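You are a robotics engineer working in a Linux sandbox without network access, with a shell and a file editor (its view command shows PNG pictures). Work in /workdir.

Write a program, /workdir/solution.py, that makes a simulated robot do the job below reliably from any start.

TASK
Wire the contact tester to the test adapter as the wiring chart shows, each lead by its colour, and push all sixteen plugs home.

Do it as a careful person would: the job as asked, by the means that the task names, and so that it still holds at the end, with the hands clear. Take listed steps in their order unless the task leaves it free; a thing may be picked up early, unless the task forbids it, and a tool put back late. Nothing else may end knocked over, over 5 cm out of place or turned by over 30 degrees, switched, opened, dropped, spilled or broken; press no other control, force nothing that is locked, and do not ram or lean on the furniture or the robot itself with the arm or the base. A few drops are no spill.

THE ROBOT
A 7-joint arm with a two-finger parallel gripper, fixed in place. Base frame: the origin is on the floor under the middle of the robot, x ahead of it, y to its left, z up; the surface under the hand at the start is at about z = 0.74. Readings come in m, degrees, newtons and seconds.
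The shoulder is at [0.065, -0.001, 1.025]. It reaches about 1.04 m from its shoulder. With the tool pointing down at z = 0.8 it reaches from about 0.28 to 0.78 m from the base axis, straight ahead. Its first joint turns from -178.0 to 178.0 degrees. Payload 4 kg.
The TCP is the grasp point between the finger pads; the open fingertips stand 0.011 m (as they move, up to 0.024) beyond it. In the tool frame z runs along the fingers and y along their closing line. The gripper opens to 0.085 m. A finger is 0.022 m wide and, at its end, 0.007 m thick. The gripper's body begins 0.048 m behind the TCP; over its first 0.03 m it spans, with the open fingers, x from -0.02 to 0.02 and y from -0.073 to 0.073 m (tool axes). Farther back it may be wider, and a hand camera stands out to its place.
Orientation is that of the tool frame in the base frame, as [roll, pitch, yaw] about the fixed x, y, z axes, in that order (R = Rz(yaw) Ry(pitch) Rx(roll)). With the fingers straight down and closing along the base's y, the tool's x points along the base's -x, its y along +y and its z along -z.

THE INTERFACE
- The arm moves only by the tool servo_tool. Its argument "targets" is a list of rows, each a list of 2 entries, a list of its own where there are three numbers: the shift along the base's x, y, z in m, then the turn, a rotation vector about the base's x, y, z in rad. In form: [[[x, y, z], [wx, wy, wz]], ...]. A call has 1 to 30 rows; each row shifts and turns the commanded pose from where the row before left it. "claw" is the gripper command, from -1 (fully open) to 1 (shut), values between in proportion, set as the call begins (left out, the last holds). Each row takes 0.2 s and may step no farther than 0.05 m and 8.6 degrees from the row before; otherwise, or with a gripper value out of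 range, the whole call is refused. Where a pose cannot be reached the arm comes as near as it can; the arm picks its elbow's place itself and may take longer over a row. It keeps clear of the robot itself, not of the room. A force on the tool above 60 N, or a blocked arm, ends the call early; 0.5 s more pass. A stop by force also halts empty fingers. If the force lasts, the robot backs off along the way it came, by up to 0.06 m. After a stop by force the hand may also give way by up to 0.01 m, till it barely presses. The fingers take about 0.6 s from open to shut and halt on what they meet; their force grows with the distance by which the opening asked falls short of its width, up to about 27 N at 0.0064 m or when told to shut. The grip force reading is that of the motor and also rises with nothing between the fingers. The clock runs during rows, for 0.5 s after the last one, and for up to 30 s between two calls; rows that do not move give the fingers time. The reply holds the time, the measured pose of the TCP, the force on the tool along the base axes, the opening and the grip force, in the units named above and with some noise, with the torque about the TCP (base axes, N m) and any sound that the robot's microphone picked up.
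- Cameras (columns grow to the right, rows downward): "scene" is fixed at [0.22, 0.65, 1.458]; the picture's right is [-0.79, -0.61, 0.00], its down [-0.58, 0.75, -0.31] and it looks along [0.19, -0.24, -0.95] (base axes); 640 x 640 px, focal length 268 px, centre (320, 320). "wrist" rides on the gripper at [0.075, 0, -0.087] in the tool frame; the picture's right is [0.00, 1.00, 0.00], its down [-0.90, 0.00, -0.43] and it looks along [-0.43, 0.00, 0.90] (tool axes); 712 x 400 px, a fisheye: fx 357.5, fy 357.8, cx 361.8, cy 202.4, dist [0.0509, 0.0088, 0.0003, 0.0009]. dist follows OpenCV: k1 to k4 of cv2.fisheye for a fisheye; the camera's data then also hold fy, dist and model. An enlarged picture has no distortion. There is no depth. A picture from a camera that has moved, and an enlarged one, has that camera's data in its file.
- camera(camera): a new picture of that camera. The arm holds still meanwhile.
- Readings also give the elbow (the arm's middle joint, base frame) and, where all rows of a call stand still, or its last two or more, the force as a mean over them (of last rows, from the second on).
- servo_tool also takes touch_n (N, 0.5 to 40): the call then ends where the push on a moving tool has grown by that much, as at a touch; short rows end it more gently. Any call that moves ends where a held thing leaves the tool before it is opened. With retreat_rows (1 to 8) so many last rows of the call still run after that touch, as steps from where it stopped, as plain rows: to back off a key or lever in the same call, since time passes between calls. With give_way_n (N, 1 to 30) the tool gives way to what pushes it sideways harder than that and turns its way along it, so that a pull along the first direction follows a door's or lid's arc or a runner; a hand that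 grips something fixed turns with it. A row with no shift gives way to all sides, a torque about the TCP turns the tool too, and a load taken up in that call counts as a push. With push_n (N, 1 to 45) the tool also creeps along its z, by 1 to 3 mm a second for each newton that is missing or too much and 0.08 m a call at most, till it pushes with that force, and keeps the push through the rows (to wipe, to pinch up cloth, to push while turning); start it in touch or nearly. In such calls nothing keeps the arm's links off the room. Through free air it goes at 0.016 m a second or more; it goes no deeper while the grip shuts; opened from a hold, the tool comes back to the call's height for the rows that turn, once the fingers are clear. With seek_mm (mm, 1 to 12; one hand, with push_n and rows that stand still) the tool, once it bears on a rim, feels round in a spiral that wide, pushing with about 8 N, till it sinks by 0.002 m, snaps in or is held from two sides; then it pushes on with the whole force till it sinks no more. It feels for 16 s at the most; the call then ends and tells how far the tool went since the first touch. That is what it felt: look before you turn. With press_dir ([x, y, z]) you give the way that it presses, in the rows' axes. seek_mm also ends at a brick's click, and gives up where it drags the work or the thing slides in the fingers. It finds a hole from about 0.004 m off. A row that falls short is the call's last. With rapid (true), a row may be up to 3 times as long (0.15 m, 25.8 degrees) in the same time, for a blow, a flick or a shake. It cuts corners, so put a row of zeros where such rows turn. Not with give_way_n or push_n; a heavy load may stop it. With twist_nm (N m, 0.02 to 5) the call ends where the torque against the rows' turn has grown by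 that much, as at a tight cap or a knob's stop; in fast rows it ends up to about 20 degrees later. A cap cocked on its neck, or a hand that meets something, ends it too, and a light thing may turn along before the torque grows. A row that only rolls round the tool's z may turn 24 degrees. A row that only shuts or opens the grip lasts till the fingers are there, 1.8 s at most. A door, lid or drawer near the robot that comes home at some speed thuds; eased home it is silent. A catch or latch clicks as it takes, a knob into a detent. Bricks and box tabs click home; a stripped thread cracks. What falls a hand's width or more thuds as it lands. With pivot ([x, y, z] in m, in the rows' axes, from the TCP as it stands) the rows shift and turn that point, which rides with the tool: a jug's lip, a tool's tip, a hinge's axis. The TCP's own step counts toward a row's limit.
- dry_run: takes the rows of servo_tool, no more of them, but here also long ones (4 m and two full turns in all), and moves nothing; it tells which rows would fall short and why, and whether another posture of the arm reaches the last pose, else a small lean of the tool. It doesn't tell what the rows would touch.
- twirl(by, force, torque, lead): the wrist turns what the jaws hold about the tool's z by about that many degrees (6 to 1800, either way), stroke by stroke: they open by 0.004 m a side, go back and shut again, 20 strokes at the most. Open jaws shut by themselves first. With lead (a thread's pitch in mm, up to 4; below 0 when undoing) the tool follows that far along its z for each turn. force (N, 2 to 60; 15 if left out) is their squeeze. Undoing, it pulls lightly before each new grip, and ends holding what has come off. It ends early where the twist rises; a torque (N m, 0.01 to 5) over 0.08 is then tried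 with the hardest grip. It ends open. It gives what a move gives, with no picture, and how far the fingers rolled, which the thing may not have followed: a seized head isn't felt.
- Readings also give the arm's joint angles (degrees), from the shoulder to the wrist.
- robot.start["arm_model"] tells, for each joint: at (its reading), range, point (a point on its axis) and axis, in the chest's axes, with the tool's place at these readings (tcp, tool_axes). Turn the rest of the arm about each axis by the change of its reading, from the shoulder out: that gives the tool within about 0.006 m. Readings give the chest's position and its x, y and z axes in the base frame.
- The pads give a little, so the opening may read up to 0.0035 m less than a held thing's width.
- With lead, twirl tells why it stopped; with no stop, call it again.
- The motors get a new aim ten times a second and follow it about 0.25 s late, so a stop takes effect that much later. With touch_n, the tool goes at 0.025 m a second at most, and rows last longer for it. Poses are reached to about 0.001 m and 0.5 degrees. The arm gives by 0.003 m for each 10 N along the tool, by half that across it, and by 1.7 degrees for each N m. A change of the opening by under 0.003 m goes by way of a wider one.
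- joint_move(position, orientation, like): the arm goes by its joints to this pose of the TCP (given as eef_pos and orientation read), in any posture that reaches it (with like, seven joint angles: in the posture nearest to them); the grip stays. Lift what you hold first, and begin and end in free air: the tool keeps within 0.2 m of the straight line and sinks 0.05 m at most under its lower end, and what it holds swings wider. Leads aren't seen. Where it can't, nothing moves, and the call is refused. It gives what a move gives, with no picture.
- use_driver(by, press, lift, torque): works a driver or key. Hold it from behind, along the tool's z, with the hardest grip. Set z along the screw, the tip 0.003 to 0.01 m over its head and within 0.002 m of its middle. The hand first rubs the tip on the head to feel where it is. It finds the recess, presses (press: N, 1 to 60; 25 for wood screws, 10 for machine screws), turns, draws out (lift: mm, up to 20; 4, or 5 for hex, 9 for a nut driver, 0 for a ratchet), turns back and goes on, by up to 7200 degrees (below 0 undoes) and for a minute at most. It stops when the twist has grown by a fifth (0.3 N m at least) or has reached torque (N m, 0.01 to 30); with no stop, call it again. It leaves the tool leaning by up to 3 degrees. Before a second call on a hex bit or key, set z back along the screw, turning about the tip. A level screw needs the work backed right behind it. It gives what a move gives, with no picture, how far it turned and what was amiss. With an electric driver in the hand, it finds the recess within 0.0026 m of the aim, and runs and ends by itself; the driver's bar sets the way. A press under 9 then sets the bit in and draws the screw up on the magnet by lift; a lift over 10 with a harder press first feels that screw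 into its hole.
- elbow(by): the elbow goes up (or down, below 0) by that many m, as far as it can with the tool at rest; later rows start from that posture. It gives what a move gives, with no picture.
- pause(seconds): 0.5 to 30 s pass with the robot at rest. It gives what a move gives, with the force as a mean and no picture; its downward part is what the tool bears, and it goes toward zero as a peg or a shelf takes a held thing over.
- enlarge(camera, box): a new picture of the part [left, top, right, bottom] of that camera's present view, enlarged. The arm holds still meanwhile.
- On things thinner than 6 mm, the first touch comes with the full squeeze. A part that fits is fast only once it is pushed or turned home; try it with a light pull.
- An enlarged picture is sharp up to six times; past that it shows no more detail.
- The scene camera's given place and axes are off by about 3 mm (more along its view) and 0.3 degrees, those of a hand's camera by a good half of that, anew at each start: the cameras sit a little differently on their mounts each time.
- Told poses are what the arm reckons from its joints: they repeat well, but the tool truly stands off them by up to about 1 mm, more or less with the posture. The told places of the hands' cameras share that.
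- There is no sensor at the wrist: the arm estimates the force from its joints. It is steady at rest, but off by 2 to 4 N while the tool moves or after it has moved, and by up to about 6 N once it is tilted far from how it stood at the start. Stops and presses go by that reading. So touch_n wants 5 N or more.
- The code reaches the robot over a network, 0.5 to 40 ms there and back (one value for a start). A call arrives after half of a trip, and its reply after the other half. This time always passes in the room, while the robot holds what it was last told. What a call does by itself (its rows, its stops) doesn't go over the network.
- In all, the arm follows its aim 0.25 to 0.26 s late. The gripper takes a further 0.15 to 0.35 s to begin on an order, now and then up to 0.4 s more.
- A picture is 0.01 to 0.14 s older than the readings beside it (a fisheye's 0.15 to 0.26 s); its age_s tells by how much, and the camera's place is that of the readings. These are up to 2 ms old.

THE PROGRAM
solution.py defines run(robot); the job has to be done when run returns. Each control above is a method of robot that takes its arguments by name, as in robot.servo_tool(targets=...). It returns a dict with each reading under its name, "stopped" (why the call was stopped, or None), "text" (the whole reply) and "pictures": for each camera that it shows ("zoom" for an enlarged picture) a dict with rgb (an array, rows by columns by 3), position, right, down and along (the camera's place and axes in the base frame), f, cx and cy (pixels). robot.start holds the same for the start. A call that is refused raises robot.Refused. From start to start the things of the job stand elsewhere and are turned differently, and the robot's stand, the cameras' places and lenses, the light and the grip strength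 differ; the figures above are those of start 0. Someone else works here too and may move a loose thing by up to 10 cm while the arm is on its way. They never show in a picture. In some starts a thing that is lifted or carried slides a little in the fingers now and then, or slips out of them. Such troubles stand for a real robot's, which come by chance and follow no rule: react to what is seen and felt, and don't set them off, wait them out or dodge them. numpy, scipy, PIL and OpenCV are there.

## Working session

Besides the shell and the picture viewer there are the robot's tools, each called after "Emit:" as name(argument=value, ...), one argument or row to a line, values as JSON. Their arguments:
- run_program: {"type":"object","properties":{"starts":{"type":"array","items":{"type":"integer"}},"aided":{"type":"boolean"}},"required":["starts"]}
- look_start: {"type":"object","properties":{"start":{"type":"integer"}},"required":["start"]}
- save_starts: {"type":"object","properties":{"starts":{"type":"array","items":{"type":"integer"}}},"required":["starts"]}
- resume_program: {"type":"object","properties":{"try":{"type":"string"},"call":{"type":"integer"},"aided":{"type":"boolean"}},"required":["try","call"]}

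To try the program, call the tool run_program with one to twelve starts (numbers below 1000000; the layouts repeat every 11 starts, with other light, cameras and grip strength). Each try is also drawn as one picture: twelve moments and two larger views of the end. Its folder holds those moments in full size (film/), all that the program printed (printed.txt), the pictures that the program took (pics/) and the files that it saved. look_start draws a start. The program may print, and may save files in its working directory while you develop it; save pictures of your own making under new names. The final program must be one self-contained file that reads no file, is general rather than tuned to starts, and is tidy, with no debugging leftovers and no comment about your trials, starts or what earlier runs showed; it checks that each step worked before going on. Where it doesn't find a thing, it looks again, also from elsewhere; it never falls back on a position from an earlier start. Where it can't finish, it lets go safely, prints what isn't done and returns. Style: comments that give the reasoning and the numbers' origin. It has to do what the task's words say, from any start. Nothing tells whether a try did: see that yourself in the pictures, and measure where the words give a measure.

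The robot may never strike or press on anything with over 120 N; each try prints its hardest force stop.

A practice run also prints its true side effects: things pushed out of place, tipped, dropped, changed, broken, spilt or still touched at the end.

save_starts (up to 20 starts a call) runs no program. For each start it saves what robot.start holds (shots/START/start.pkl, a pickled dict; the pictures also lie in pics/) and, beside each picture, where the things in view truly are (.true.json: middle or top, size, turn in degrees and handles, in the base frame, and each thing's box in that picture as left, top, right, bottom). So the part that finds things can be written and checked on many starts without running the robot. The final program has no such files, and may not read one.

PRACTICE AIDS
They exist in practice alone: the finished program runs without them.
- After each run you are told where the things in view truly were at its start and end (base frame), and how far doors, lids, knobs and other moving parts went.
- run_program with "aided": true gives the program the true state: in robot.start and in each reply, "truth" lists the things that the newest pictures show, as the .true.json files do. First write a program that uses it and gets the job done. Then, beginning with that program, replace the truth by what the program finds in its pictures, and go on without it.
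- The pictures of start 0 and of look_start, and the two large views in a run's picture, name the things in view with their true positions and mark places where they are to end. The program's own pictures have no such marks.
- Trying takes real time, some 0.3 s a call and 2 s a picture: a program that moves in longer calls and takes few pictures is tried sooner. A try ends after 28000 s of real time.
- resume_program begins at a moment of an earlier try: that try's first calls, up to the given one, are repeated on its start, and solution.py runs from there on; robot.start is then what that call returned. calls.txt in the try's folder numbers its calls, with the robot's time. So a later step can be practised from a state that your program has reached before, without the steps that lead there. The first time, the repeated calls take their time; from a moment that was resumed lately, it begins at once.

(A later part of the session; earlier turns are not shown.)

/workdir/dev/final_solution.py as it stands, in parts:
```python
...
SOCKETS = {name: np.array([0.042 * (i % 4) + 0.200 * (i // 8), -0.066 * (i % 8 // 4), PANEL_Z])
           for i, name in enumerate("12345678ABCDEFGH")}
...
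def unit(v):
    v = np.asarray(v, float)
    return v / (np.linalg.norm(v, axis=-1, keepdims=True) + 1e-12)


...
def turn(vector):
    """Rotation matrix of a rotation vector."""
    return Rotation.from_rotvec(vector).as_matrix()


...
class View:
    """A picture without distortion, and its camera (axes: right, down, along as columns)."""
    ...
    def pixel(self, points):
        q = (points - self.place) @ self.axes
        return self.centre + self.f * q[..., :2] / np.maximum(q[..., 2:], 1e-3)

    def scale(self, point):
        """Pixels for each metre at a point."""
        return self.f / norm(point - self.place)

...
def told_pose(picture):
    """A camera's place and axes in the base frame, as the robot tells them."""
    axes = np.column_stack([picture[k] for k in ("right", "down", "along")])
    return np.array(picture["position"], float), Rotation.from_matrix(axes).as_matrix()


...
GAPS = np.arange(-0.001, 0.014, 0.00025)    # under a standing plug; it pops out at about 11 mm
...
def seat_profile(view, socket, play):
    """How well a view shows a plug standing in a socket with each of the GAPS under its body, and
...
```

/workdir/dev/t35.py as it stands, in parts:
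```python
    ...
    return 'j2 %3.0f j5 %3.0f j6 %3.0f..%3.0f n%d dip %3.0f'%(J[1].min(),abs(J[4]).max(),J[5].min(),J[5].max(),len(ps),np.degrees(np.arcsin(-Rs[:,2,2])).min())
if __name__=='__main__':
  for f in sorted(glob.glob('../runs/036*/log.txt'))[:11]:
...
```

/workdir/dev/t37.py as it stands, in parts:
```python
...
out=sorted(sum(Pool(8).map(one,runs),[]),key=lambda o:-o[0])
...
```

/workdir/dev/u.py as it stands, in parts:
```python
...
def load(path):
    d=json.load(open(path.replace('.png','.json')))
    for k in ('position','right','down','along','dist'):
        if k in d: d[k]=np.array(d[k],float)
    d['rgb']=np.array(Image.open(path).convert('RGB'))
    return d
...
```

Emit:
run_program(
  starts=[31009,42010,53011,64012,75013,86014,97015,108016,119017,130018,141019,152014],
)

```text
start 31009: the program ran to its end; ended at 1983 s after 812 calls; force stops 0; side effects: none; picture: runs/044_start31009/film.png
truly, at the start (base frame, m): red test lead middle [0.668, 0.055, 0.743]; red test plug middle [0.558, 0.115, 0.746], turned 151.0 degrees; red test plug middle [0.587, 0.146, 0.746], turned 147.0 degrees; blue test lead middle [0.162, 0.629, 0.743]; blue test plug middle [0.249, 0.541, 0.746], turned 146.0 degrees; blue test plug middle [0.273, 0.574, 0.746], turned 144.0 degrees; yellow test lead middle [0.827, 0.231, 0.743]; yellow test plug middle [0.704, 0.245, 0.746], turned 176.0 degrees; yellow test plug middle [0.715, 0.284, 0.746], turned 162.0 degrees; green test lead middle [0.007, 0.512, 0.743]; green test plug middle [0.101, 0.431, 0.746], turned 174.0 degrees; green test plug middle [0.122, 0.465, 0.746], turned 156.0 degrees; white test lead middle [0.216, 0.717, 0.743]; white test plug middle [0.289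, 0.617, 0.746], turned 142.0 degrees; white test plug middle [0.317, 0.645, 0.746], turned 132.0 degrees; black test lead middle [0.564, -0.055, 0.742]
truly, at the end (base frame, m): red test lead middle [0.387, 0.362, 0.845]; red test plug middle [0.288, 0.469, 0.802], turned 35.0 degrees; red test plug middle [0.488, 0.268, 0.802], turned -75.0 degrees; blue test lead middle [0.332, 0.324, 0.831]; blue test plug middle [0.412, 0.251, 0.802], turned -155.0 degrees; blue test plug middle [0.317, 0.439, 0.802], turned -10.0 degrees; yellow test lead middle [0.367, 0.316, 0.822]; yellow test plug middle [0.429, 0.327, 0.802], turned -46.0 degrees; yellow test plug middle [0.347, 0.41, 0.802], turned -45.0 degrees; green test lead middle [0.413, 0.261, 0.837]; green test plug middle [0.472, 0.192, 0.802], turned 115.0 degrees; green test plug middle [0.377, 0.38, 0.802], turned -25.0 degrees; white test lead middle [0.351, 0.388, 0.812]; white test plug middle [0.241, 0.422, 0.802], turned -40.0 degrees; white test plug middle [0.459, 0.298, 0.802], turned 55.0 degrees; black test lead middle [0.327, 0.284, 0.818]
All sixteen plugs are home.

start 42010: the program ran to its end; ended at 1918 s after 766 calls; force stops 0; side effects: none; picture: runs/044_start42010/film.png
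truly, at the start (base frame, m): red test lead middle [0.719, -0.014, 0.744]; red test plug middle [0.652, 0.09, 0.746], turned -164.0 degrees; red test plug middle [0.689, 0.107, 0.746], turned 155.0 degrees; blue test lead middle [0.273, 0.61, 0.743]; blue test plug middle [0.343, 0.508, 0.746], turned 136.0 degrees; blue test plug middle [0.372, 0.536, 0.746], turned 133.0 degrees; yellow test lead middle [0.88, 0.135, 0.743]; yellow test plug middle [0.797, 0.227, 0.746], turned 134.0 degrees; yellow test plug middle [0.831, 0.249, 0.746], turned 120.0 degrees; green test lead middle [0.136, 0.559, 0.743]; green test plug middle [0.189, 0.447, 0.746], turned 130.0 degrees; green test plug middle [0.222, 0.47, 0.746], turned 120.0 degrees; white test lead middle [0.342, 0.727, 0.743]; white test plug middle [0.382, 0.61, 0.746], turned 124.0 degrees; white test plug middle [0.417, 0.629, 0.746], turned 114.0 degrees; black test lead middle [0.699, -0.077, 0.744]
truly, at the end (base frame, m): red test lead middle [0.467, 0.308, 0.851]; red test plug middle [0.394, 0.434, 0.802], turned 34.0 degrees; red test plug middle [0.595, 0.233, 0.802], turned 64.0 degrees; blue test lead middle [0.44, 0.289, 0.846]; blue test plug middle [0.518, 0.216, 0.802], turned -156.0 degrees; blue test plug middle [0.424, 0.404, 0.802], turned -15.0 degrees; yellow test lead middle [0.45, 0.28, 0.832]; yellow test plug middle [0.535, 0.292, 0.802], turned -46.0 degrees; yellow test plug middle [0.453, 0.374, 0.802], turned -45.0 degrees; green test lead middle [0.523, 0.229, 0.837]; green test plug middle [0.578, 0.156, 0.802], turned 115.0 degrees; green test plug middle [0.483, 0.344, 0.802], turned -24.0 degrees; white test lead middle [0.459, 0.355, 0.821]; white test plug middle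 [0.347, 0.387, 0.802], turned -60.0 degrees; white test plug middle [0.565, 0.262, 0.802], turned 59.0 degrees; black test lead middle [0.437, 0.251, 0.833]
All sixteen plugs are home.

start 53011: the program ran to its end; ended at 1977 s after 810 calls; force stops 0; side effects: none; picture: runs/044_start53011/film.png
truly, at the start (base frame, m): red test lead middle [0.674, 0.025, 0.743]; red test plug middle [0.57, 0.093, 0.746], turned 141.0 degrees; red test plug middle [0.597, 0.122, 0.746], turned 133.0 degrees; blue test lead middle [0.217, 0.637, 0.743]; blue test plug middle [0.267, 0.524, 0.746], turned 125.0 degrees; blue test plug middle [0.301, 0.546, 0.746], turned 122.0 degrees; yellow test lead middle [0.842, 0.17, 0.743]; yellow test plug middle [0.741, 0.24, 0.746], turned 148.0 degrees; green test lead middle [0.06, 0.534, 0.743]; green test plug middle [0.124, 0.427, 0.746], turned 136.0 degrees; green test plug middle [0.155, 0.453, 0.746], turned 126.0 degrees; white test lead middle [0.276, 0.714, 0.743]; white test plug middle [0.335, 0.605, 0.746], turned 134.0 degrees; white test plug middle [0.367, 0.63, 0.746], turned 124.0 degrees; black test lead middle [0.594, -0.035, 0.743]; black test plug middle [0.491, 0.033, 0.746], turned 143.0 degrees
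truly, at the end (base frame, m): red test lead middle [0.412, 0.32, 0.863]; red test plug middle [0.323, 0.434, 0.802], turned 35.0 degrees; red test plug middle [0.524, 0.233, 0.802], turned -80.0 degrees; blue test lead middle [0.378, 0.291, 0.841]; blue test plug middle [0.448, 0.216, 0.802], turned -157.0 degrees; blue test plug middle [0.353, 0.404, 0.802], turned -10.0 degrees; yellow test lead middle [0.389, 0.284, 0.828]; yellow test plug middle [0.465, 0.292, 0.802], turned -46.0 degrees; yellow test plug middle [0.383, 0.374, 0.802], turned -45.0 degrees; green test lead middle [0.452, 0.228, 0.837]; green test plug middle [0.507, 0.156, 0.802], turned 115.0 degrees; green test plug middle [0.412, 0.344, 0.802], turned -25.0 degrees; white test lead middle [0.388, 0.355, 0.82]; white test plug middle [0.277, 0.387, 0.802], turned -32.0 degrees; white test plug middle [0.494, 0.262, 0.802], turned 59.0 degrees; black test lead middle [0.367, 0.248, 0.821]
All sixteen plugs are home.

start 64012: the program ran to its end; ended at 1912 s after 746 calls; force stops 0; side effects: none; picture: runs/044_start64012/film.png
truly, at the start (base frame, m): red test lead middle [0.602, 0.007, 0.743]; red test plug middle [0.513, 0.095, 0.746], turned 133.0 degrees; red test plug middle [0.549, 0.115, 0.746], turned 122.0 degrees; blue test lead middle [0.123, 0.595, 0.743]; blue test plug middle [0.208, 0.505, 0.746], turned 144.0 degrees; blue test plug middle [0.232, 0.537, 0.746], turned 142.0 degrees; yellow test lead middle [0.708, 0.103, 0.743]; yellow test plug middle [0.635, 0.203, 0.746], turned 127.0 degrees; yellow test plug middle [0.671, 0.221, 0.746], turned 116.0 degrees; green test lead middle [0.021, 0.488, 0.743]; green test plug middle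 [0.104, 0.396, 0.746], turned 147.0 degrees; green test plug middle [0.128, 0.427, 0.746], turned 137.0 degrees; white test lead middle [0.148, 0.664, 0.743]; white test plug middle [0.257, 0.605, 0.746], turned 167.0 degrees; white test plug middle [0.27, 0.643, 0.746], turned 157.0 degrees; black test lead middle [0.527, -0.031, 0.743]
truly, at the end (base frame, m): red test lead middle [0.34, 0.319, 0.853]; red test plug middle [0.252, 0.434, 0.802], turned 35.0 degrees; red test plug middle [0.453, 0.233, 0.802], turned -80.0 degrees; blue test lead middle [0.305, 0.29, 0.832]; blue test plug middle [0.377, 0.216, 0.802], turned -136.0 degrees; blue test plug middle [0.282, 0.404, 0.802], turned -15.0 degrees; yellow test lead middle [0.318, 0.282, 0.826]; yellow test plug middle [0.394, 0.292, 0.802], turned -55.0 degrees; yellow test plug middle [0.312, 0.374, 0.802], turned -45.0 degrees; green test lead middle [0.34, 0.226, 0.835]; green test plug middle [0.342, 0.344, 0.802], turned -25.0 degrees; green test plug middle [0.436, 0.156, 0.802], turned -65.0 degrees; white test lead middle [0.319, 0.356, 0.828]; white test plug middle [0.206, 0.387, 0.802], turned -26.0 degrees; white test plug middle [0.424, 0.262, 0.802], turned 59.0 degrees; black test lead middle [0.301, 0.252, 0.833]
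All sixteen plugs are home.

start 75013: the program ran to its end; ended at 2109 s after 820 calls; force stops 0; side effects: none; picture: runs/044_start75013/film.png
truly, at the start (base frame, m): red test lead middle [0.772, 0.053, 0.744]; red test plug middle [0.659, 0.092, 0.746], turned 148.0 degrees; red test plug middle [0.672, 0.131, 0.746], turned 163.0 degrees; blue test lead middle [0.243, 0.679, 0.743]; blue test plug middle [0.293, 0.566, 0.746], turned 124.0 degrees; blue test plug middle [0.326, 0.588, 0.746], turned 122.0 degrees; yellow test lead middle [0.819, 0.161, 0.743]; yellow test plug middle [0.734, 0.251, 0.746], turned 135.0 degrees; yellow test plug middle [0.767, 0.273, 0.746], turned 123.0 degrees; green test lead middle [0.114, 0.592, 0.743]; green test plug middle [0.149, 0.473, 0.746], turned 122.0 degrees; green test plug middle [0.185, 0.49, 0.746], turned 112.0 degrees; white test lead middle [0.3, 0.762, 0.743]; white test plug middle [0.356, 0.652, 0.746], turned 132.0 degrees; white test plug middle [0.388, 0.675, 0.746], turned 122.0 degrees; black test lead middle [0.638, -0.025, 0.743]
truly, at the end (base frame, m): red test lead middle [0.453, 0.362, 0.864]; red test plug middle [0.358, 0.469, 0.802], turned 40.0 degrees; red test plug middle [0.559, 0.268, 0.802], turned -90.0 degrees; blue test lead middle [0.389, 0.326, 0.823]; blue test plug middle [0.388, 0.439, 0.802], turned -9.0 degrees; blue test plug middle [0.483, 0.251, 0.802], turned 24.0 degrees; yellow test lead middle [0.433, 0.314, 0.83]; yellow test plug middle [0.5, 0.328, 0.802], turned -46.0 degrees; yellow test plug middle [0.418, 0.409, 0.802], turned -45.0 degrees; green test lead middle [0.489, 0.26, 0.836]; green test plug middle [0.542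, 0.192, 0.802], turned 115.0 degrees; green test plug middle [0.448, 0.38, 0.802], turned -25.0 degrees; white test lead middle [0.426, 0.393, 0.832]; white test plug middle [0.312, 0.422, 0.802], turned -36.0 degrees; white test plug middle [0.53, 0.298, 0.802], turned 56.0 degrees; black test lead middle [0.408, 0.319, 0.831]
All sixteen plugs are home.

start 86014: the program ran to its end; ended at 2040 s after 784 calls; force stops 0; side effects: none; picture: runs/044_start86014/film.png
truly, at the start (base frame, m): red test lead middle [0.772, 0.045, 0.743]; red test plug middle [0.685, 0.132, 0.746], turned -167.0 degrees; red test plug middle [0.715, 0.156, 0.746], turned -171.0 degrees; blue test lead middle [0.258, 0.66, 0.743]; blue test plug middle [0.344, 0.572, 0.746], turned 145.0 degrees; blue test plug middle [0.368, 0.604, 0.746], turned 143.0 degrees; yellow test lead middle [0.965, 0.219, 0.743]; yellow test plug middle [0.864, 0.29, 0.746], turned 147.0 degrees; yellow test plug middle [0.892, 0.319, 0.746], turned 133.0 degrees; green test lead middle [0.163, 0.491, 0.742]; green test plug middle [0.265, 0.421, 0.746], turned -136.0 degrees; green test plug middle [0.282, 0.457, 0.746], turned -149.0 degrees; white test lead middle [0.362, 0.731, 0.743]; white test plug middle [0.457, 0.651, 0.746], turned 156.0 degrees; white test plug middle [0.477, 0.686, 0.746], turned 146.0 degrees; black test lead middle [0.736, 0.006, 0.743]
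truly, at the end (base frame, m): red test lead middle [0.536, 0.376, 0.875]; red test plug middle [0.429, 0.469, 0.802], turned 125.0 degrees; red test plug middle [0.63, 0.268, 0.802], turned -99.0 degrees; blue test lead middle [0.457, 0.321, 0.832]; blue test plug middle [0.459, 0.439, 0.802], turned -15.0 degrees; blue test plug middle [0.554, 0.251, 0.802], turned -65.0 degrees; yellow test lead middle [0.491, 0.315, 0.839]; yellow test plug middle [0.571, 0.328, 0.802], turned -50.0 degrees; yellow test plug middle [0.488, 0.41, 0.802], turned -45.0 degrees; green test lead middle [0.546, 0.261, 0.851]; green test plug middle [0.613, 0.192, 0.802], turned 115.0 degrees; green test plug middle [0.518, 0.38, 0.802], turned -25.0 degrees; white test lead middle [0.501, 0.393, 0.843]; white test plug middle [0.382, 0.422, 0.802], turned -70.0 degrees; white test plug middle [0.6, 0.298, 0.802], turned 45.0 degrees; black test lead middle [0.517, 0.328, 0.839]
All sixteen plugs are home.

start 97015: the program ran to its end; ended at 2096 s after 832 calls; force stops 0; side effects: none; picture: runs/044_start97015/film.png
truly, at the start (base frame, m): red test lead middle [0.88, 0.028, 0.744]; red test plug middle [0.76, 0.057, 0.746], turned 83.0 degrees; red test plug middle [0.774, 0.092, 0.746], turned 89.0 degrees; blue test lead middle [0.352, 0.604, 0.743]; blue test plug middle [0.419, 0.499, 0.746], turned 129.0 degrees; blue test plug middle [0.449, 0.526, 0.746], turned 128.0 degrees; yellow test lead middle [0.935, 0.117, 0.743]; yellow test plug middle [0.854, 0.207, 0.746], turned -140.0 degrees; yellow test plug middle [0.885, 0.233, 0.746], turned 158.0 degrees; green test lead middle [0.2, 0.456, 0.742]; green test plug middle [0.302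, 0.386, 0.746], turned -147.0 degrees; green test plug middle [0.319, 0.423, 0.746], turned -155.0 degrees; white test lead middle [0.344, 0.688, 0.743]; white test plug middle [0.436, 0.604, 0.746], turned 145.0 degrees; white test plug middle [0.457, 0.638, 0.746], turned 147.0 degrees; black test lead middle [0.77, -0.071, 0.743]
truly, at the end (base frame, m): red test lead middle [0.535, 0.306, 0.856]; red test plug middle [0.665, 0.233, 0.802], turned -21.0 degrees; red test plug middle [0.464, 0.434, 0.802], turned -150.0 degrees; blue test lead middle [0.5, 0.289, 0.829]; blue test plug middle [0.494, 0.404, 0.802], turned -9.0 degrees; blue test plug middle [0.589, 0.216, 0.802], turned 25.0 degrees; yellow test lead middle [0.583, 0.343, 0.823]; yellow test plug middle [0.606, 0.292, 0.802], turned 130.0 degrees; yellow test plug middle [0.524, 0.374, 0.802], turned 46.0 degrees; green test lead middle [0.595, 0.228, 0.836]; green test plug middle [0.648, 0.156, 0.802], turned 115.0 degrees; green test plug middle [0.554, 0.344, 0.802], turned -25.0 degrees; white test lead middle [0.542, 0.37, 0.828]; white test plug middle [0.418, 0.387, 0.802], turned -71.0 degrees; white test plug middle [0.636, 0.262, 0.802], turned 24.0 degrees; black test lead middle [0.495, 0.246, 0.825]
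All sixteen plugs are home.

start 108016: the program ran to its end; ended at 1909 s after 760 calls; force stops 0; side effects: none; picture: runs/044_start108016/film.png
truly, at the start (base frame, m): red test lead middle [0.697, -0.047, 0.743]; red test plug middle [0.588, 0.011, 0.746], turned 143.0 degrees; red test plug middle [0.611, 0.044, 0.746], turned 129.0 degrees; blue test lead middle [0.218, 0.55, 0.743]; blue test plug middle [0.27, 0.437, 0.746], turned 126.0 degrees; blue test plug middle [0.303, 0.46, 0.746], turned 123.0 degrees; yellow test lead middle [0.771, 0.026, 0.743]; yellow test plug middle [0.7, 0.126, 0.746], turned 119.0 degrees; yellow test plug middle [0.732, 0.143, 0.746], turned 114.0 degrees; green test lead middle [0.096, 0.421, 0.743]; green test plug middle [0.165, 0.318, 0.746], turned 139.0 degrees; green test plug middle [0.194, 0.345, 0.746], turned 129.0 degrees; white test lead middle [0.243, 0.627, 0.743]; white test plug middle [0.319, 0.529, 0.746], turned 143.0 degrees; white test plug middle [0.347, 0.559, 0.746], turned 133.0 degrees; black test lead middle [0.607, -0.1, 0.743]
truly, at the end (base frame, m): red test lead middle [0.414, 0.253, 0.856]; red test plug middle [0.323, 0.363, 0.802], turned 35.0 degrees; red test plug middle [0.524, 0.162, 0.802], turned -90.0 degrees; blue test lead middle [0.369, 0.222, 0.841]; blue test plug middle [0.447, 0.145, 0.802], turned -156.0 degrees; blue test plug middle [0.353, 0.333, 0.802], turned -9.0 degrees; yellow test lead middle [0.387, 0.206, 0.844]; yellow test plug middle [0.465, 0.221, 0.802], turned -55.0 degrees; yellow test plug middle [0.382, 0.303, 0.802], turned -45.0 degrees; green test lead middle [0.406, 0.156, 0.848]; green test plug middle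 [0.412, 0.274, 0.802], turned -24.0 degrees; green test plug middle [0.507, 0.085, 0.802], turned -65.0 degrees; white test lead middle [0.391, 0.287, 0.832]; white test plug middle [0.276, 0.316, 0.802], turned -24.0 degrees; white test plug middle [0.494, 0.192, 0.802], turned 57.0 degrees; black test lead middle [0.368, 0.181, 0.844]
All sixteen plugs are home.

start 119017: the program ran to its end; ended at 1976 s after 793 calls; force stops 0; side effects: none; picture: runs/044_start119017/film.png
truly, at the start (base frame, m): red test lead middle [0.818, -0.028, 0.743]; red test plug middle [0.715, 0.042, 0.746], turned 140.0 degrees; red test plug middle [0.743, 0.071, 0.746], turned 132.0 degrees; blue test lead middle [0.323, 0.58, 0.743]; blue test plug middle [0.377, 0.469, 0.746], turned 127.0 degrees; blue test plug middle [0.41, 0.492, 0.746], turned 124.0 degrees; yellow test lead middle [0.911, 0.066, 0.743]; yellow test plug middle [0.818, 0.148, 0.746], turned 141.0 degrees; yellow test plug middle [0.849, 0.174, 0.746], turned 127.0 degrees; green test lead middle [0.164, 0.432, 0.743]; green test plug middle [0.258, 0.351, 0.746], turned 164.0 degrees; green test plug middle [0.279, 0.386, 0.746], turned 147.0 degrees; white test lead middle [0.387, 0.675, 0.743]; white test plug middle [0.442, 0.564, 0.746], turned 132.0 degrees; white test plug middle [0.475, 0.587, 0.746], turned 122.0 degrees; black test lead middle [0.696, -0.094, 0.743]
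truly, at the end (base frame, m): red test lead middle [0.499, 0.268, 0.849]; red test plug middle [0.63, 0.197, 0.802], turned -90.0 degrees; red test plug middle [0.429, 0.398, 0.802], turned -145.0 degrees; blue test lead middle [0.473, 0.254, 0.832]; blue test plug middle [0.554, 0.18, 0.802], turned -155.0 degrees; blue test plug middle [0.459, 0.368, 0.802], turned 0.0 degrees; yellow test lead middle [0.496, 0.245, 0.816]; yellow test plug middle [0.571, 0.257, 0.802], turned -46.0 degrees; yellow test plug middle [0.489, 0.339, 0.802], turned -44.0 degrees; green test lead middle [0.573, 0.224, 0.837]; green test plug middle [0.613, 0.121, 0.802], turned -66.0 degrees; green test plug middle [0.518, 0.309, 0.802], turned -25.0 degrees; white test lead middle [0.498, 0.323, 0.831]; white test plug middle [0.382, 0.352, 0.802], turned -65.0 degrees; white test plug middle [0.6, 0.227, 0.802], turned 47.0 degrees; black test lead middle [0.479, 0.242, 0.833]
All sixteen plugs are home.

start 130018: the program ran to its end; ended at 1845 s after 732 calls; force stops 0; side effects: none; picture: runs/044_start130018/film.png
truly, at the start (base frame, m): red test lead middle [0.667, -0.017, 0.743]; red test plug middle [0.562, 0.05, 0.746], turned 142.0 degrees; red test plug middle [0.589, 0.079, 0.746], turned 133.0 degrees; blue test lead middle [0.157, 0.568, 0.743]; blue test plug middle [0.239, 0.475, 0.746], turned 142.0 degrees; blue test plug middle [0.264, 0.506, 0.746], turned 140.0 degrees; yellow test lead middle [0.772, 0.101, 0.743]; yellow test plug middle [0.685, 0.19, 0.746], turned 137.0 degrees; yellow test plug middle [0.718, 0.213, 0.746], turned 123.0 degrees; green test lead middle [0.012, 0.478, 0.743]; green test plug middle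 [0.081, 0.374, 0.746], turned 139.0 degrees; green test plug middle [0.11, 0.402, 0.746], turned 129.0 degrees; white test lead middle [0.206, 0.653, 0.743]; white test plug middle [0.286, 0.557, 0.746], turned 145.0 degrees; white test plug middle [0.312, 0.588, 0.746], turned 135.0 degrees; black test lead middle [0.544, -0.091, 0.743]
truly, at the end (base frame, m): red test lead middle [0.377, 0.283, 0.863]; red test plug middle [0.288, 0.398, 0.802], turned 46.0 degrees; red test plug middle [0.489, 0.197, 0.802], turned -80.0 degrees; blue test lead middle [0.338, 0.255, 0.847]; blue test plug middle [0.412, 0.18, 0.802], turned -146.0 degrees; blue test plug middle [0.317, 0.368, 0.802], turned -10.0 degrees; yellow test lead middle [0.352, 0.241, 0.849]; yellow test plug middle [0.429, 0.257, 0.802], turned -55.0 degrees; yellow test plug middle [0.347, 0.339, 0.802], turned -45.0 degrees; green test lead middle [0.419, 0.194, 0.837]; green test plug middle [0.472, 0.121, 0.802], turned 115.0 degrees; green test plug middle [0.377, 0.309, 0.802], turned -25.0 degrees; white test lead middle [0.354, 0.321, 0.832]; white test plug middle [0.241, 0.351, 0.802], turned -18.0 degrees; white test plug middle [0.459, 0.227, 0.802], turned 59.0 degrees; black test lead middle [0.328, 0.22, 0.827]
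All sixteen plugs are home.

start 141019: the program ran to its end; ended at 2058 s after 824 calls; force stops 0; side effects: none; picture: runs/044_start141019/film.png
truly, at the start (base frame, m): red test lead middle [0.738, 0.087, 0.743]; red test plug middle [0.639, 0.161, 0.746], turned -54.0 degrees; red test plug middle [0.666, 0.188, 0.746], turned 137.0 degrees; blue test lead middle [0.253, 0.738, 0.743]; blue test plug middle [0.302, 0.627, 0.746], turned 62.0 degrees; blue test plug middle [0.338, 0.646, 0.746], turned 54.0 degrees; yellow test lead middle [0.874, 0.239, 0.743]; yellow test plug middle [0.759, 0.285, 0.746], turned 161.0 degrees; yellow test plug middle [0.779, 0.319, 0.746], turned 147.0 degrees; green test lead middle [0.128, 0.634, 0.743]; green test plug middle [0.172, 0.518, 0.746], turned 126.0 degrees; green test plug middle [0.207, 0.539, 0.746], turned 116.0 degrees; white test lead middle [0.26, 0.76, 0.745]; white test plug middle [0.371, 0.702, 0.746], turned 9.0 degrees; white test plug middle [0.381, 0.74, 0.746], turned 47.0 degrees; black test lead middle [0.705, 0.069, 0.743]
truly, at the end (base frame, m): red test lead middle [0.446, 0.429, 0.867]; red test plug middle [0.559, 0.339, 0.802], turned 100.0 degrees; red test plug middle [0.358, 0.54, 0.802], turned -135.0 degrees; blue test lead middle [0.382, 0.392, 0.841]; blue test plug middle [0.388, 0.51, 0.802], turned -43.0 degrees; blue test plug middle [0.483, 0.322, 0.802], turned -65.0 degrees; yellow test lead middle [0.417, 0.384, 0.838]; yellow test plug middle [0.5, 0.398, 0.802], turned -46.0 degrees; yellow test plug middle [0.418, 0.48, 0.802], turned -45.0 degrees; green test lead middle [0.487, 0.331, 0.836]; green test plug middle [0.542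, 0.262, 0.802], turned 115.0 degrees; green test plug middle [0.448, 0.45, 0.802], turned -21.0 degrees; white test lead middle [0.433, 0.459, 0.828]; white test plug middle [0.312, 0.493, 0.802], turned -72.0 degrees; white test plug middle [0.53, 0.369, 0.802], turned 60.0 degrees; black test lead middle [0.409, 0.353, 0.852]
All sixteen plugs are home.

start 152014: the program ran to its end; ended at 1979 s after 791 calls; force stops 0; side effects: none; picture: runs/044_start152014/film.png
truly, at the start (base frame, m): red test lead middle [0.772, 0.045, 0.743]; red test plug middle [0.685, 0.132, 0.746], turned -167.0 degrees; red test plug middle [0.715, 0.156, 0.746], turned -171.0 degrees; blue test lead middle [0.258, 0.66, 0.743]; blue test plug middle [0.344, 0.572, 0.746], turned 145.0 degrees; blue test plug middle [0.368, 0.604, 0.746], turned 143.0 degrees; yellow test lead middle [0.965, 0.219, 0.743]; yellow test plug middle [0.864, 0.29, 0.746], turned 147.0 degrees; yellow test plug middle [0.892, 0.319, 0.746], turned 133.0 degrees; green test lead middle [0.163, 0.491, 0.742]; green test plug middle [0.265, 0.421, 0.746], turned -136.0 degrees; green test plug middle [0.282, 0.457, 0.746], turned -149.0 degrees; white test lead middle [0.362, 0.731, 0.743]; white test plug middle [0.457, 0.651, 0.746], turned 156.0 degrees; white test plug middle [0.477, 0.686, 0.746], turned 146.0 degrees; black test lead middle [0.736, 0.006, 0.743]
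truly, at the end (base frame, m): red test lead middle [0.503, 0.348, 0.853]; red test plug middle [0.63, 0.268, 0.802], turned 170.0 degrees; red test plug middle [0.429, 0.469, 0.802], turned -145.0 degrees; blue test lead middle [0.458, 0.321, 0.838]; blue test plug middle [0.459, 0.439, 0.802], turned -10.0 degrees; blue test plug middle [0.554, 0.251, 0.802], turned 25.0 degrees; yellow test lead middle [0.486, 0.315, 0.837]; yellow test plug middle [0.571, 0.328, 0.802], turned -52.0 degrees; yellow test plug middle [0.488, 0.41, 0.802], turned -45.0 degrees; green test lead middle [0.574, 0.302, 0.834]; green test plug middle [0.613, 0.192, 0.802], turned -65.0 degrees; green test plug middle [0.518, 0.38, 0.802], turned -25.0 degrees; white test lead middle [0.498, 0.392, 0.829]; white test plug middle [0.382, 0.422, 0.802], turned -71.0 degrees; white test plug middle [0.6, 0.298, 0.802], turned 44.0 degrees; black test lead middle [0.54, 0.322, 0.837]
All sixteen plugs are home.
```

```bash
cd /workdir; r=runs/044_start75013; ls $r $r/film; head -5 $r/calls.txt | cut -c1-200; tail -3 $r/calls.txt | cut -c1-200; ls $r/pics | tail -4; cat $r/pics/$(ls $r/pics | grep json | tail -1) | tr -d ' \n' | cut -c1-500; echo; for r in runs/044_*; do echo "$r $(grep -o -i 'thud\|pop\|left the tool' $r/calls.txt | sort | uniq -c | tr '\n' ' ') pics $(ls $r/pics | grep -c png)"; done; grep -l "037" dev/*.py; cmp solution.py runs/044_start31009/solution.py
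```

```text
runs/044_start75013:
calls.txt
film
film.png
pics
printed.txt
solution.py

runs/044_start75013/film:
00_0s.png
01_54s.png
02_114s.png
03_174s.png
04_302s.png
05_480s.png
06_736s.png
07_967s.png
08_1209s.png
09_1417s.png
10_1755s.png
11_2109s.png
1 7.2 s joint_move
2 8.0 s servo_tool
3 9.1 s servo_tool
4 9.2 s enlarge
5 14.0 s servo_tool
818 2101.8 s servo_tool
819 2105.1 s servo_tool
820 2108.8 s servo_tool
880_zoom.json
880_zoom.png
882_zoom.json
882_zoom.png
{"position":[0.4268,0.1693,1.0369],"right":[0.9667,-0.2559,0.0012],"down":[-0.2477,-0.937,-0.2465],"along":[0.0641,0.238,-0.9691],"f":487.9,"cx":240.5,"cy":361.1,"age_s":0.182}

runs/044_start108016  pics 120
runs/044_start119017  pics 119
runs/044_start130018  pics 118
runs/044_start141019  pics 133
runs/044_start152014  pics 125
runs/044_start31009  pics 136
runs/044_start42010  pics 116
runs/044_start53011  pics 131
runs/044_start64012  pics 120
runs/044_start75013  pics 130
runs/044_start86014  pics 127
runs/044_start97015  pics 131
dev/final_solution.py
dev/g1.py
```

View /workdir/runs/044_start75013/film.png

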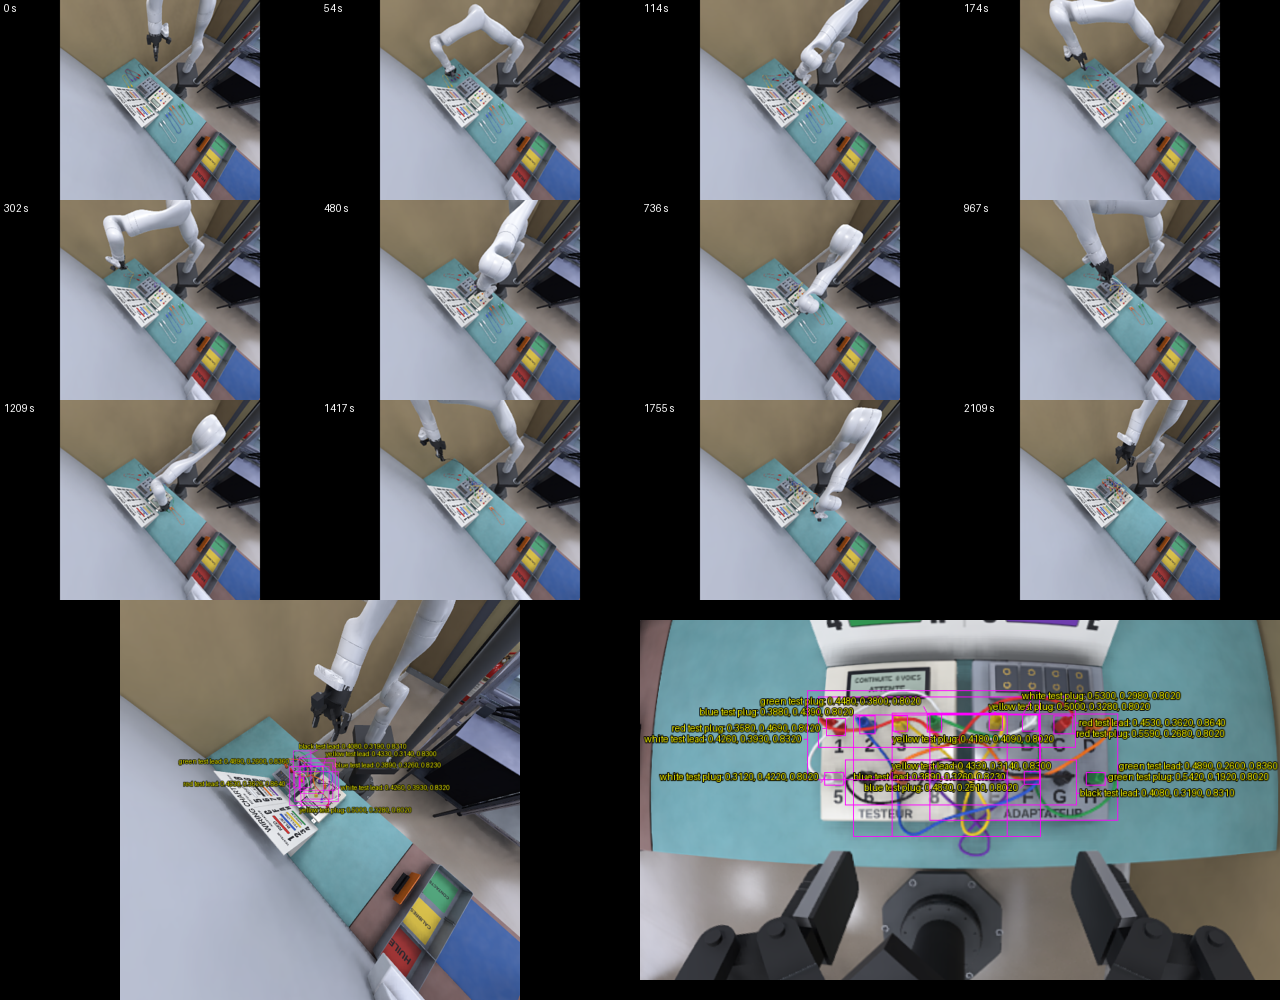

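```bash
cd /workdir/dev; sed -n '/^def seat_profile/,/^# ----/p' final_solution.py | head -70; cat > v44.py <<'E'
import glob, json, re, cv2, numpy as np, final_solution as S
from PIL import Image
from multiprocessing import Pool
one = {31009:(.288,.469),42010:(.394,.434),53011:(.323,.434),64012:(.252,.434),75013:(.358,.469),86014:(.429,.469),97015:(.464,.434),108016:(.323,.363),119017:(.429,.398),130018:(.288,.398),141019:(.358,.54),152014:(.429,.469)}
F = S.turn(np.radians(-45) * S.UP)
def views(s):
    o = np.array([*one[s], 0.7365]); out = []
    for f in sorted(glob.glob(f'../runs/044_start{s}/pics/*_zoom.json'), key=lambda f: int(re.findall(r'(\d+)_zoom', f)[0])):
        d = json.load(open(f)); d['rgb'] = np.array(Image.open(f[:-4] + 'png').convert('RGB'))
        p, R = S.told_pose(d); v = S.View(d, (p - o) @ F, F.T @ R); v.n = int(re.findall(r'(\d+)_zoom', f)[0]); out.append(v)
    return out
def row(s):
    V = views(s); tiles = []; txt = []
    last = max(i for i, v in enumerate(V[:-4]) if v.f > 700 and V[i - 1].f > 700)
    for name in "678DEG":
        c = []
        for v in V[last + 1:]:
            px = v.pixel(S.SOCKETS[name])
            if (px < 40).any() or (px > v.rgb.shape[0] - 40).any(): continue
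            pr, ring = S.seat_profile(v, S.SOCKETS[name], 0.005)
            d = S.unit(v.place - S.SOCKETS[name])
            c.append((min(pr.max(), ring + .1) - 2 * max(0, d[2] - .82), S.GAPS[pr.argmax()], v, px))
        sc, g, v, px = max(c, key=lambda x: x[0])
        h = int(0.021 * v.scale(S.SOCKETS[name]))
        t = cv2.resize(cv2.getRectSubPix(v.rgb, (2 * h, 2 * h), tuple(map(float, v.pixel(S.SOCKETS[name] + .008 * S.UP)))), (128, 128), interpolation=cv2.INTER_CUBIC)
        cv2.putText(t, f"{s if name=='6' else ''} {name}", (2, 11), 0, .4, (255, 255, 0), 1); tiles.append(t); txt.append(f"{name} {g*1000:5.2f}({sc:.2f})")
    print(s, *txt)
    return np.hstack(tiles)
if __name__ == '__main__':
    R = Pool(4).map(row, one)
    Image.fromarray(np.hstack([np.vstack(R[:6]), np.zeros((768, 8, 3), np.uint8), np.vstack(R[6:])])).save('../pics/c.png')
E
python3 v44.py
```

```text
def seat_profile(view, socket, play):
    """How well a view shows a plug standing in a socket with each of the GAPS under its body, and
    how well it shows the ring. The plug is measured against that ring, which is sought within
    `play`, so that the camera's own error drops out."""
    edges = edge_map(view, max(0.8, 0.0002 * view.scale(socket)))
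    toward = unit((view.place - socket) * [1, 1, 0])
    aside = np.cross(UP, toward)
    rim = level(heading_of(toward) + np.arange(-120, 121, 8.0))     # the plug hides the rest

    def ring(shifts):
        centres = socket + np.insert(shifts, 2, 0, axis=1)[:, None]
        return (edge_support(view, edges, centres + RING_R * rim, rim).mean(axis=1)
                - 0.1 * (norm(shifts) / play) ** 2)

    shifts = np.column_stack(grid(*[np.arange(-play, play, 0.0004)] * 2))
    shift, ring_fit = climb(ring, shifts[ring(shifts).argmax()], [0.0002] * 2, 1)
    gap, sway = grid(GAPS, [-0.0004, -0.0002, 0, 0.0002, 0.0004])
    centres = socket + np.append(shift, BODY_HALF) + gap[:, None] * UP + sway[:, None] * aside
    score = outline_scorer(view, edges, outline_of("ends", "flanks", "tail"))
    fits = [score(centres, 0 * centres - UP, roll, aside) for roll in (0, 8, -8, 18, -18, 30, -30, 45)]
    return np.max(fits, axis=0).reshape(len(GAPS), -1).max(axis=1), ring_fit


def standing_gap(views, socket, colour):
    """The gap under the plug of this colour in a socket, or infinity if the views show too little
    of it. A view counts as far as it is from the side and shows ring, outline and colour."""
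    total, evidence = 0.0, 0.0
    for view in views:
        upper = view.pixel(socket + np.linspace(0.02, 0.04, 5)[:, None] * UP)
        weight = (ramp(sample(paint_map(view, colour), upper).mean(), 0.1, 0.5)
                  * ramp(norm(unit(socket - view.place)[:2]), 0.35, 0.6)
                  * sample(view.known, view.pixel(socket[None]))[0])
        if weight > 0:
            profile, ring_fit = seat_profile(view, socket, 0.003)
            weight *= ramp(ring_fit, 0.45, 0.65) * ramp(profile.max(), 0.4, 0.55)
            total, evidence = total + weight * profile, evidence + weight
    return GAPS[np.argmax(total)] if evidence > 1.1 else np.inf


# ---------------------------------------------------------------------------
42010 6 -0.50(0.72) 7  0.25(0.77) 8  0.50(0.69) D  0.75(0.81) E  0.50(0.68) G -0.25(0.68)
75013 6  0.75(0.84) 7  1.00(0.75) 8  0.25(0.71) D  1.00(0.80) E  0.50(0.69) G  0.00(0.68)
130018 6  1.00(0.70) 7  0.25(0.69) 8  0.00(0.71) D  1.50(0.77) E -1.00(0.74) G -0.50(0.60)
64012 6 -1.00(0.72) 7  0.75(0.69) 8  1.50(0.78) D  1.00(0.79) E  2.00(0.66) G  2.50(0.67)
86014 6  1.00(0.77) 7  1.50(0.77) 8 -1.00(0.68) D  0.50(0.80) E  0.75(0.70) G  0.75(0.73)
119017 6  0.00(0.81) 7  0.25(0.72) 8  1.25(0.63) D  0.50(0.81) E  0.75(0.67) G  1.75(0.60)
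31009 6  0.00(0.76) 7 -0.50(0.63) 8  1.00(0.64) D  0.00(0.80) E  0.75(0.72) G  1.75(0.61)
108016 6  0.75(0.73) 7  0.00(0.71) 8  0.00(0.72) D  0.25(0.81) E  1.00(0.73) G  1.25(0.50)
152014 6  0.00(0.81) 7  0.25(0.73) 8  0.25(0.60) D  0.25(0.81) E  0.50(0.70) G  0.75(0.69)
53011 6 -0.50(0.61) 7  0.50(0.66) 8  0.75(0.72) D  0.75(0.80) E  0.25(0.63) G  1.50(0.62)
97015 6  0.25(0.80) 7 -0.25(0.71) 8 -1.00(0.69) D  0.50(0.76) E  1.00(0.65) G -1.00(0.64)
141019 6 -1.00(0.59) 7  0.50(0.64) 8  0.50(0.68) D  0.00(0.79) E  1.00(0.67) G  0.50(0.65)
```

View /workdir/pics/c.png

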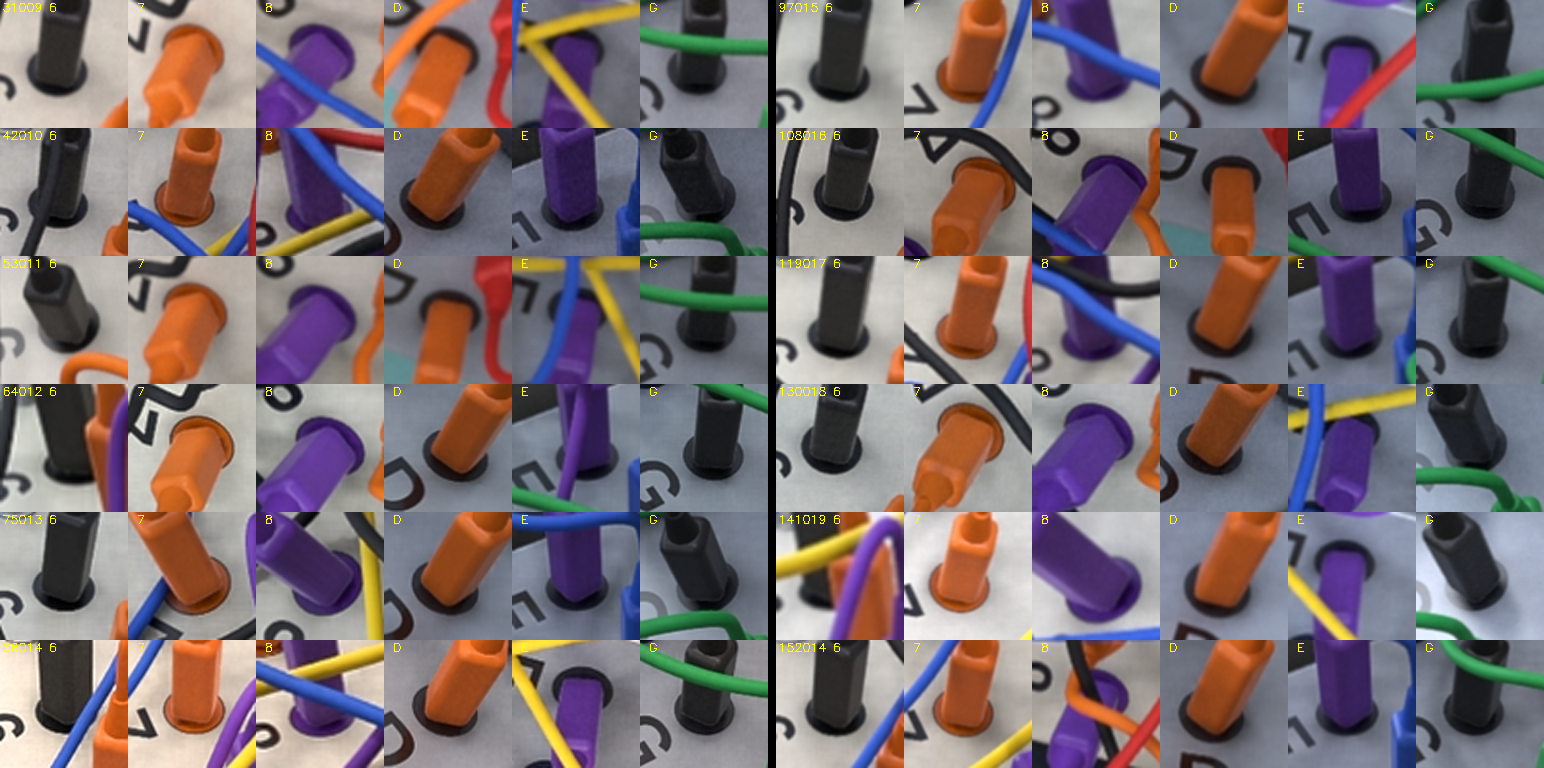

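```bash
cd /workdir && python -m py_compile solution.py && wc -l solution.py && grep -nE "open\(|imwrite|pickle|truth" solution.py | head
```

```text
2266 solution.py
925:    centres = list(beside[in_the_open(beside) & (sample(depth, view.pixel(beside)) > 0.0045 * scale)])
948:def in_the_open(points):
978:                for plug in find_plugs(views, colour)[:2] if in_the_open(plug.centre)]
1011:    points = points[in_the_open(points) & (room_at(points) > 0)]
1452:        if not in_the_open(plug.centre):
1464:        if len(wire) < 6 or not in_the_open(plug.centre):
1548:        if abs(gain) < 0.06 or length < 0.01 or not in_the_open(plug.centre):
2062:        limit = (0.5 if in_the_open(plug.centre) else 0.64) + 0.12 * (colour == "black")
2090:                cost += 20 * (not in_the_open(plug.centre)) + 60 * max(0.7 - plug.score, 0)
2140:            if twin and in_the_open(twin.centre):
```

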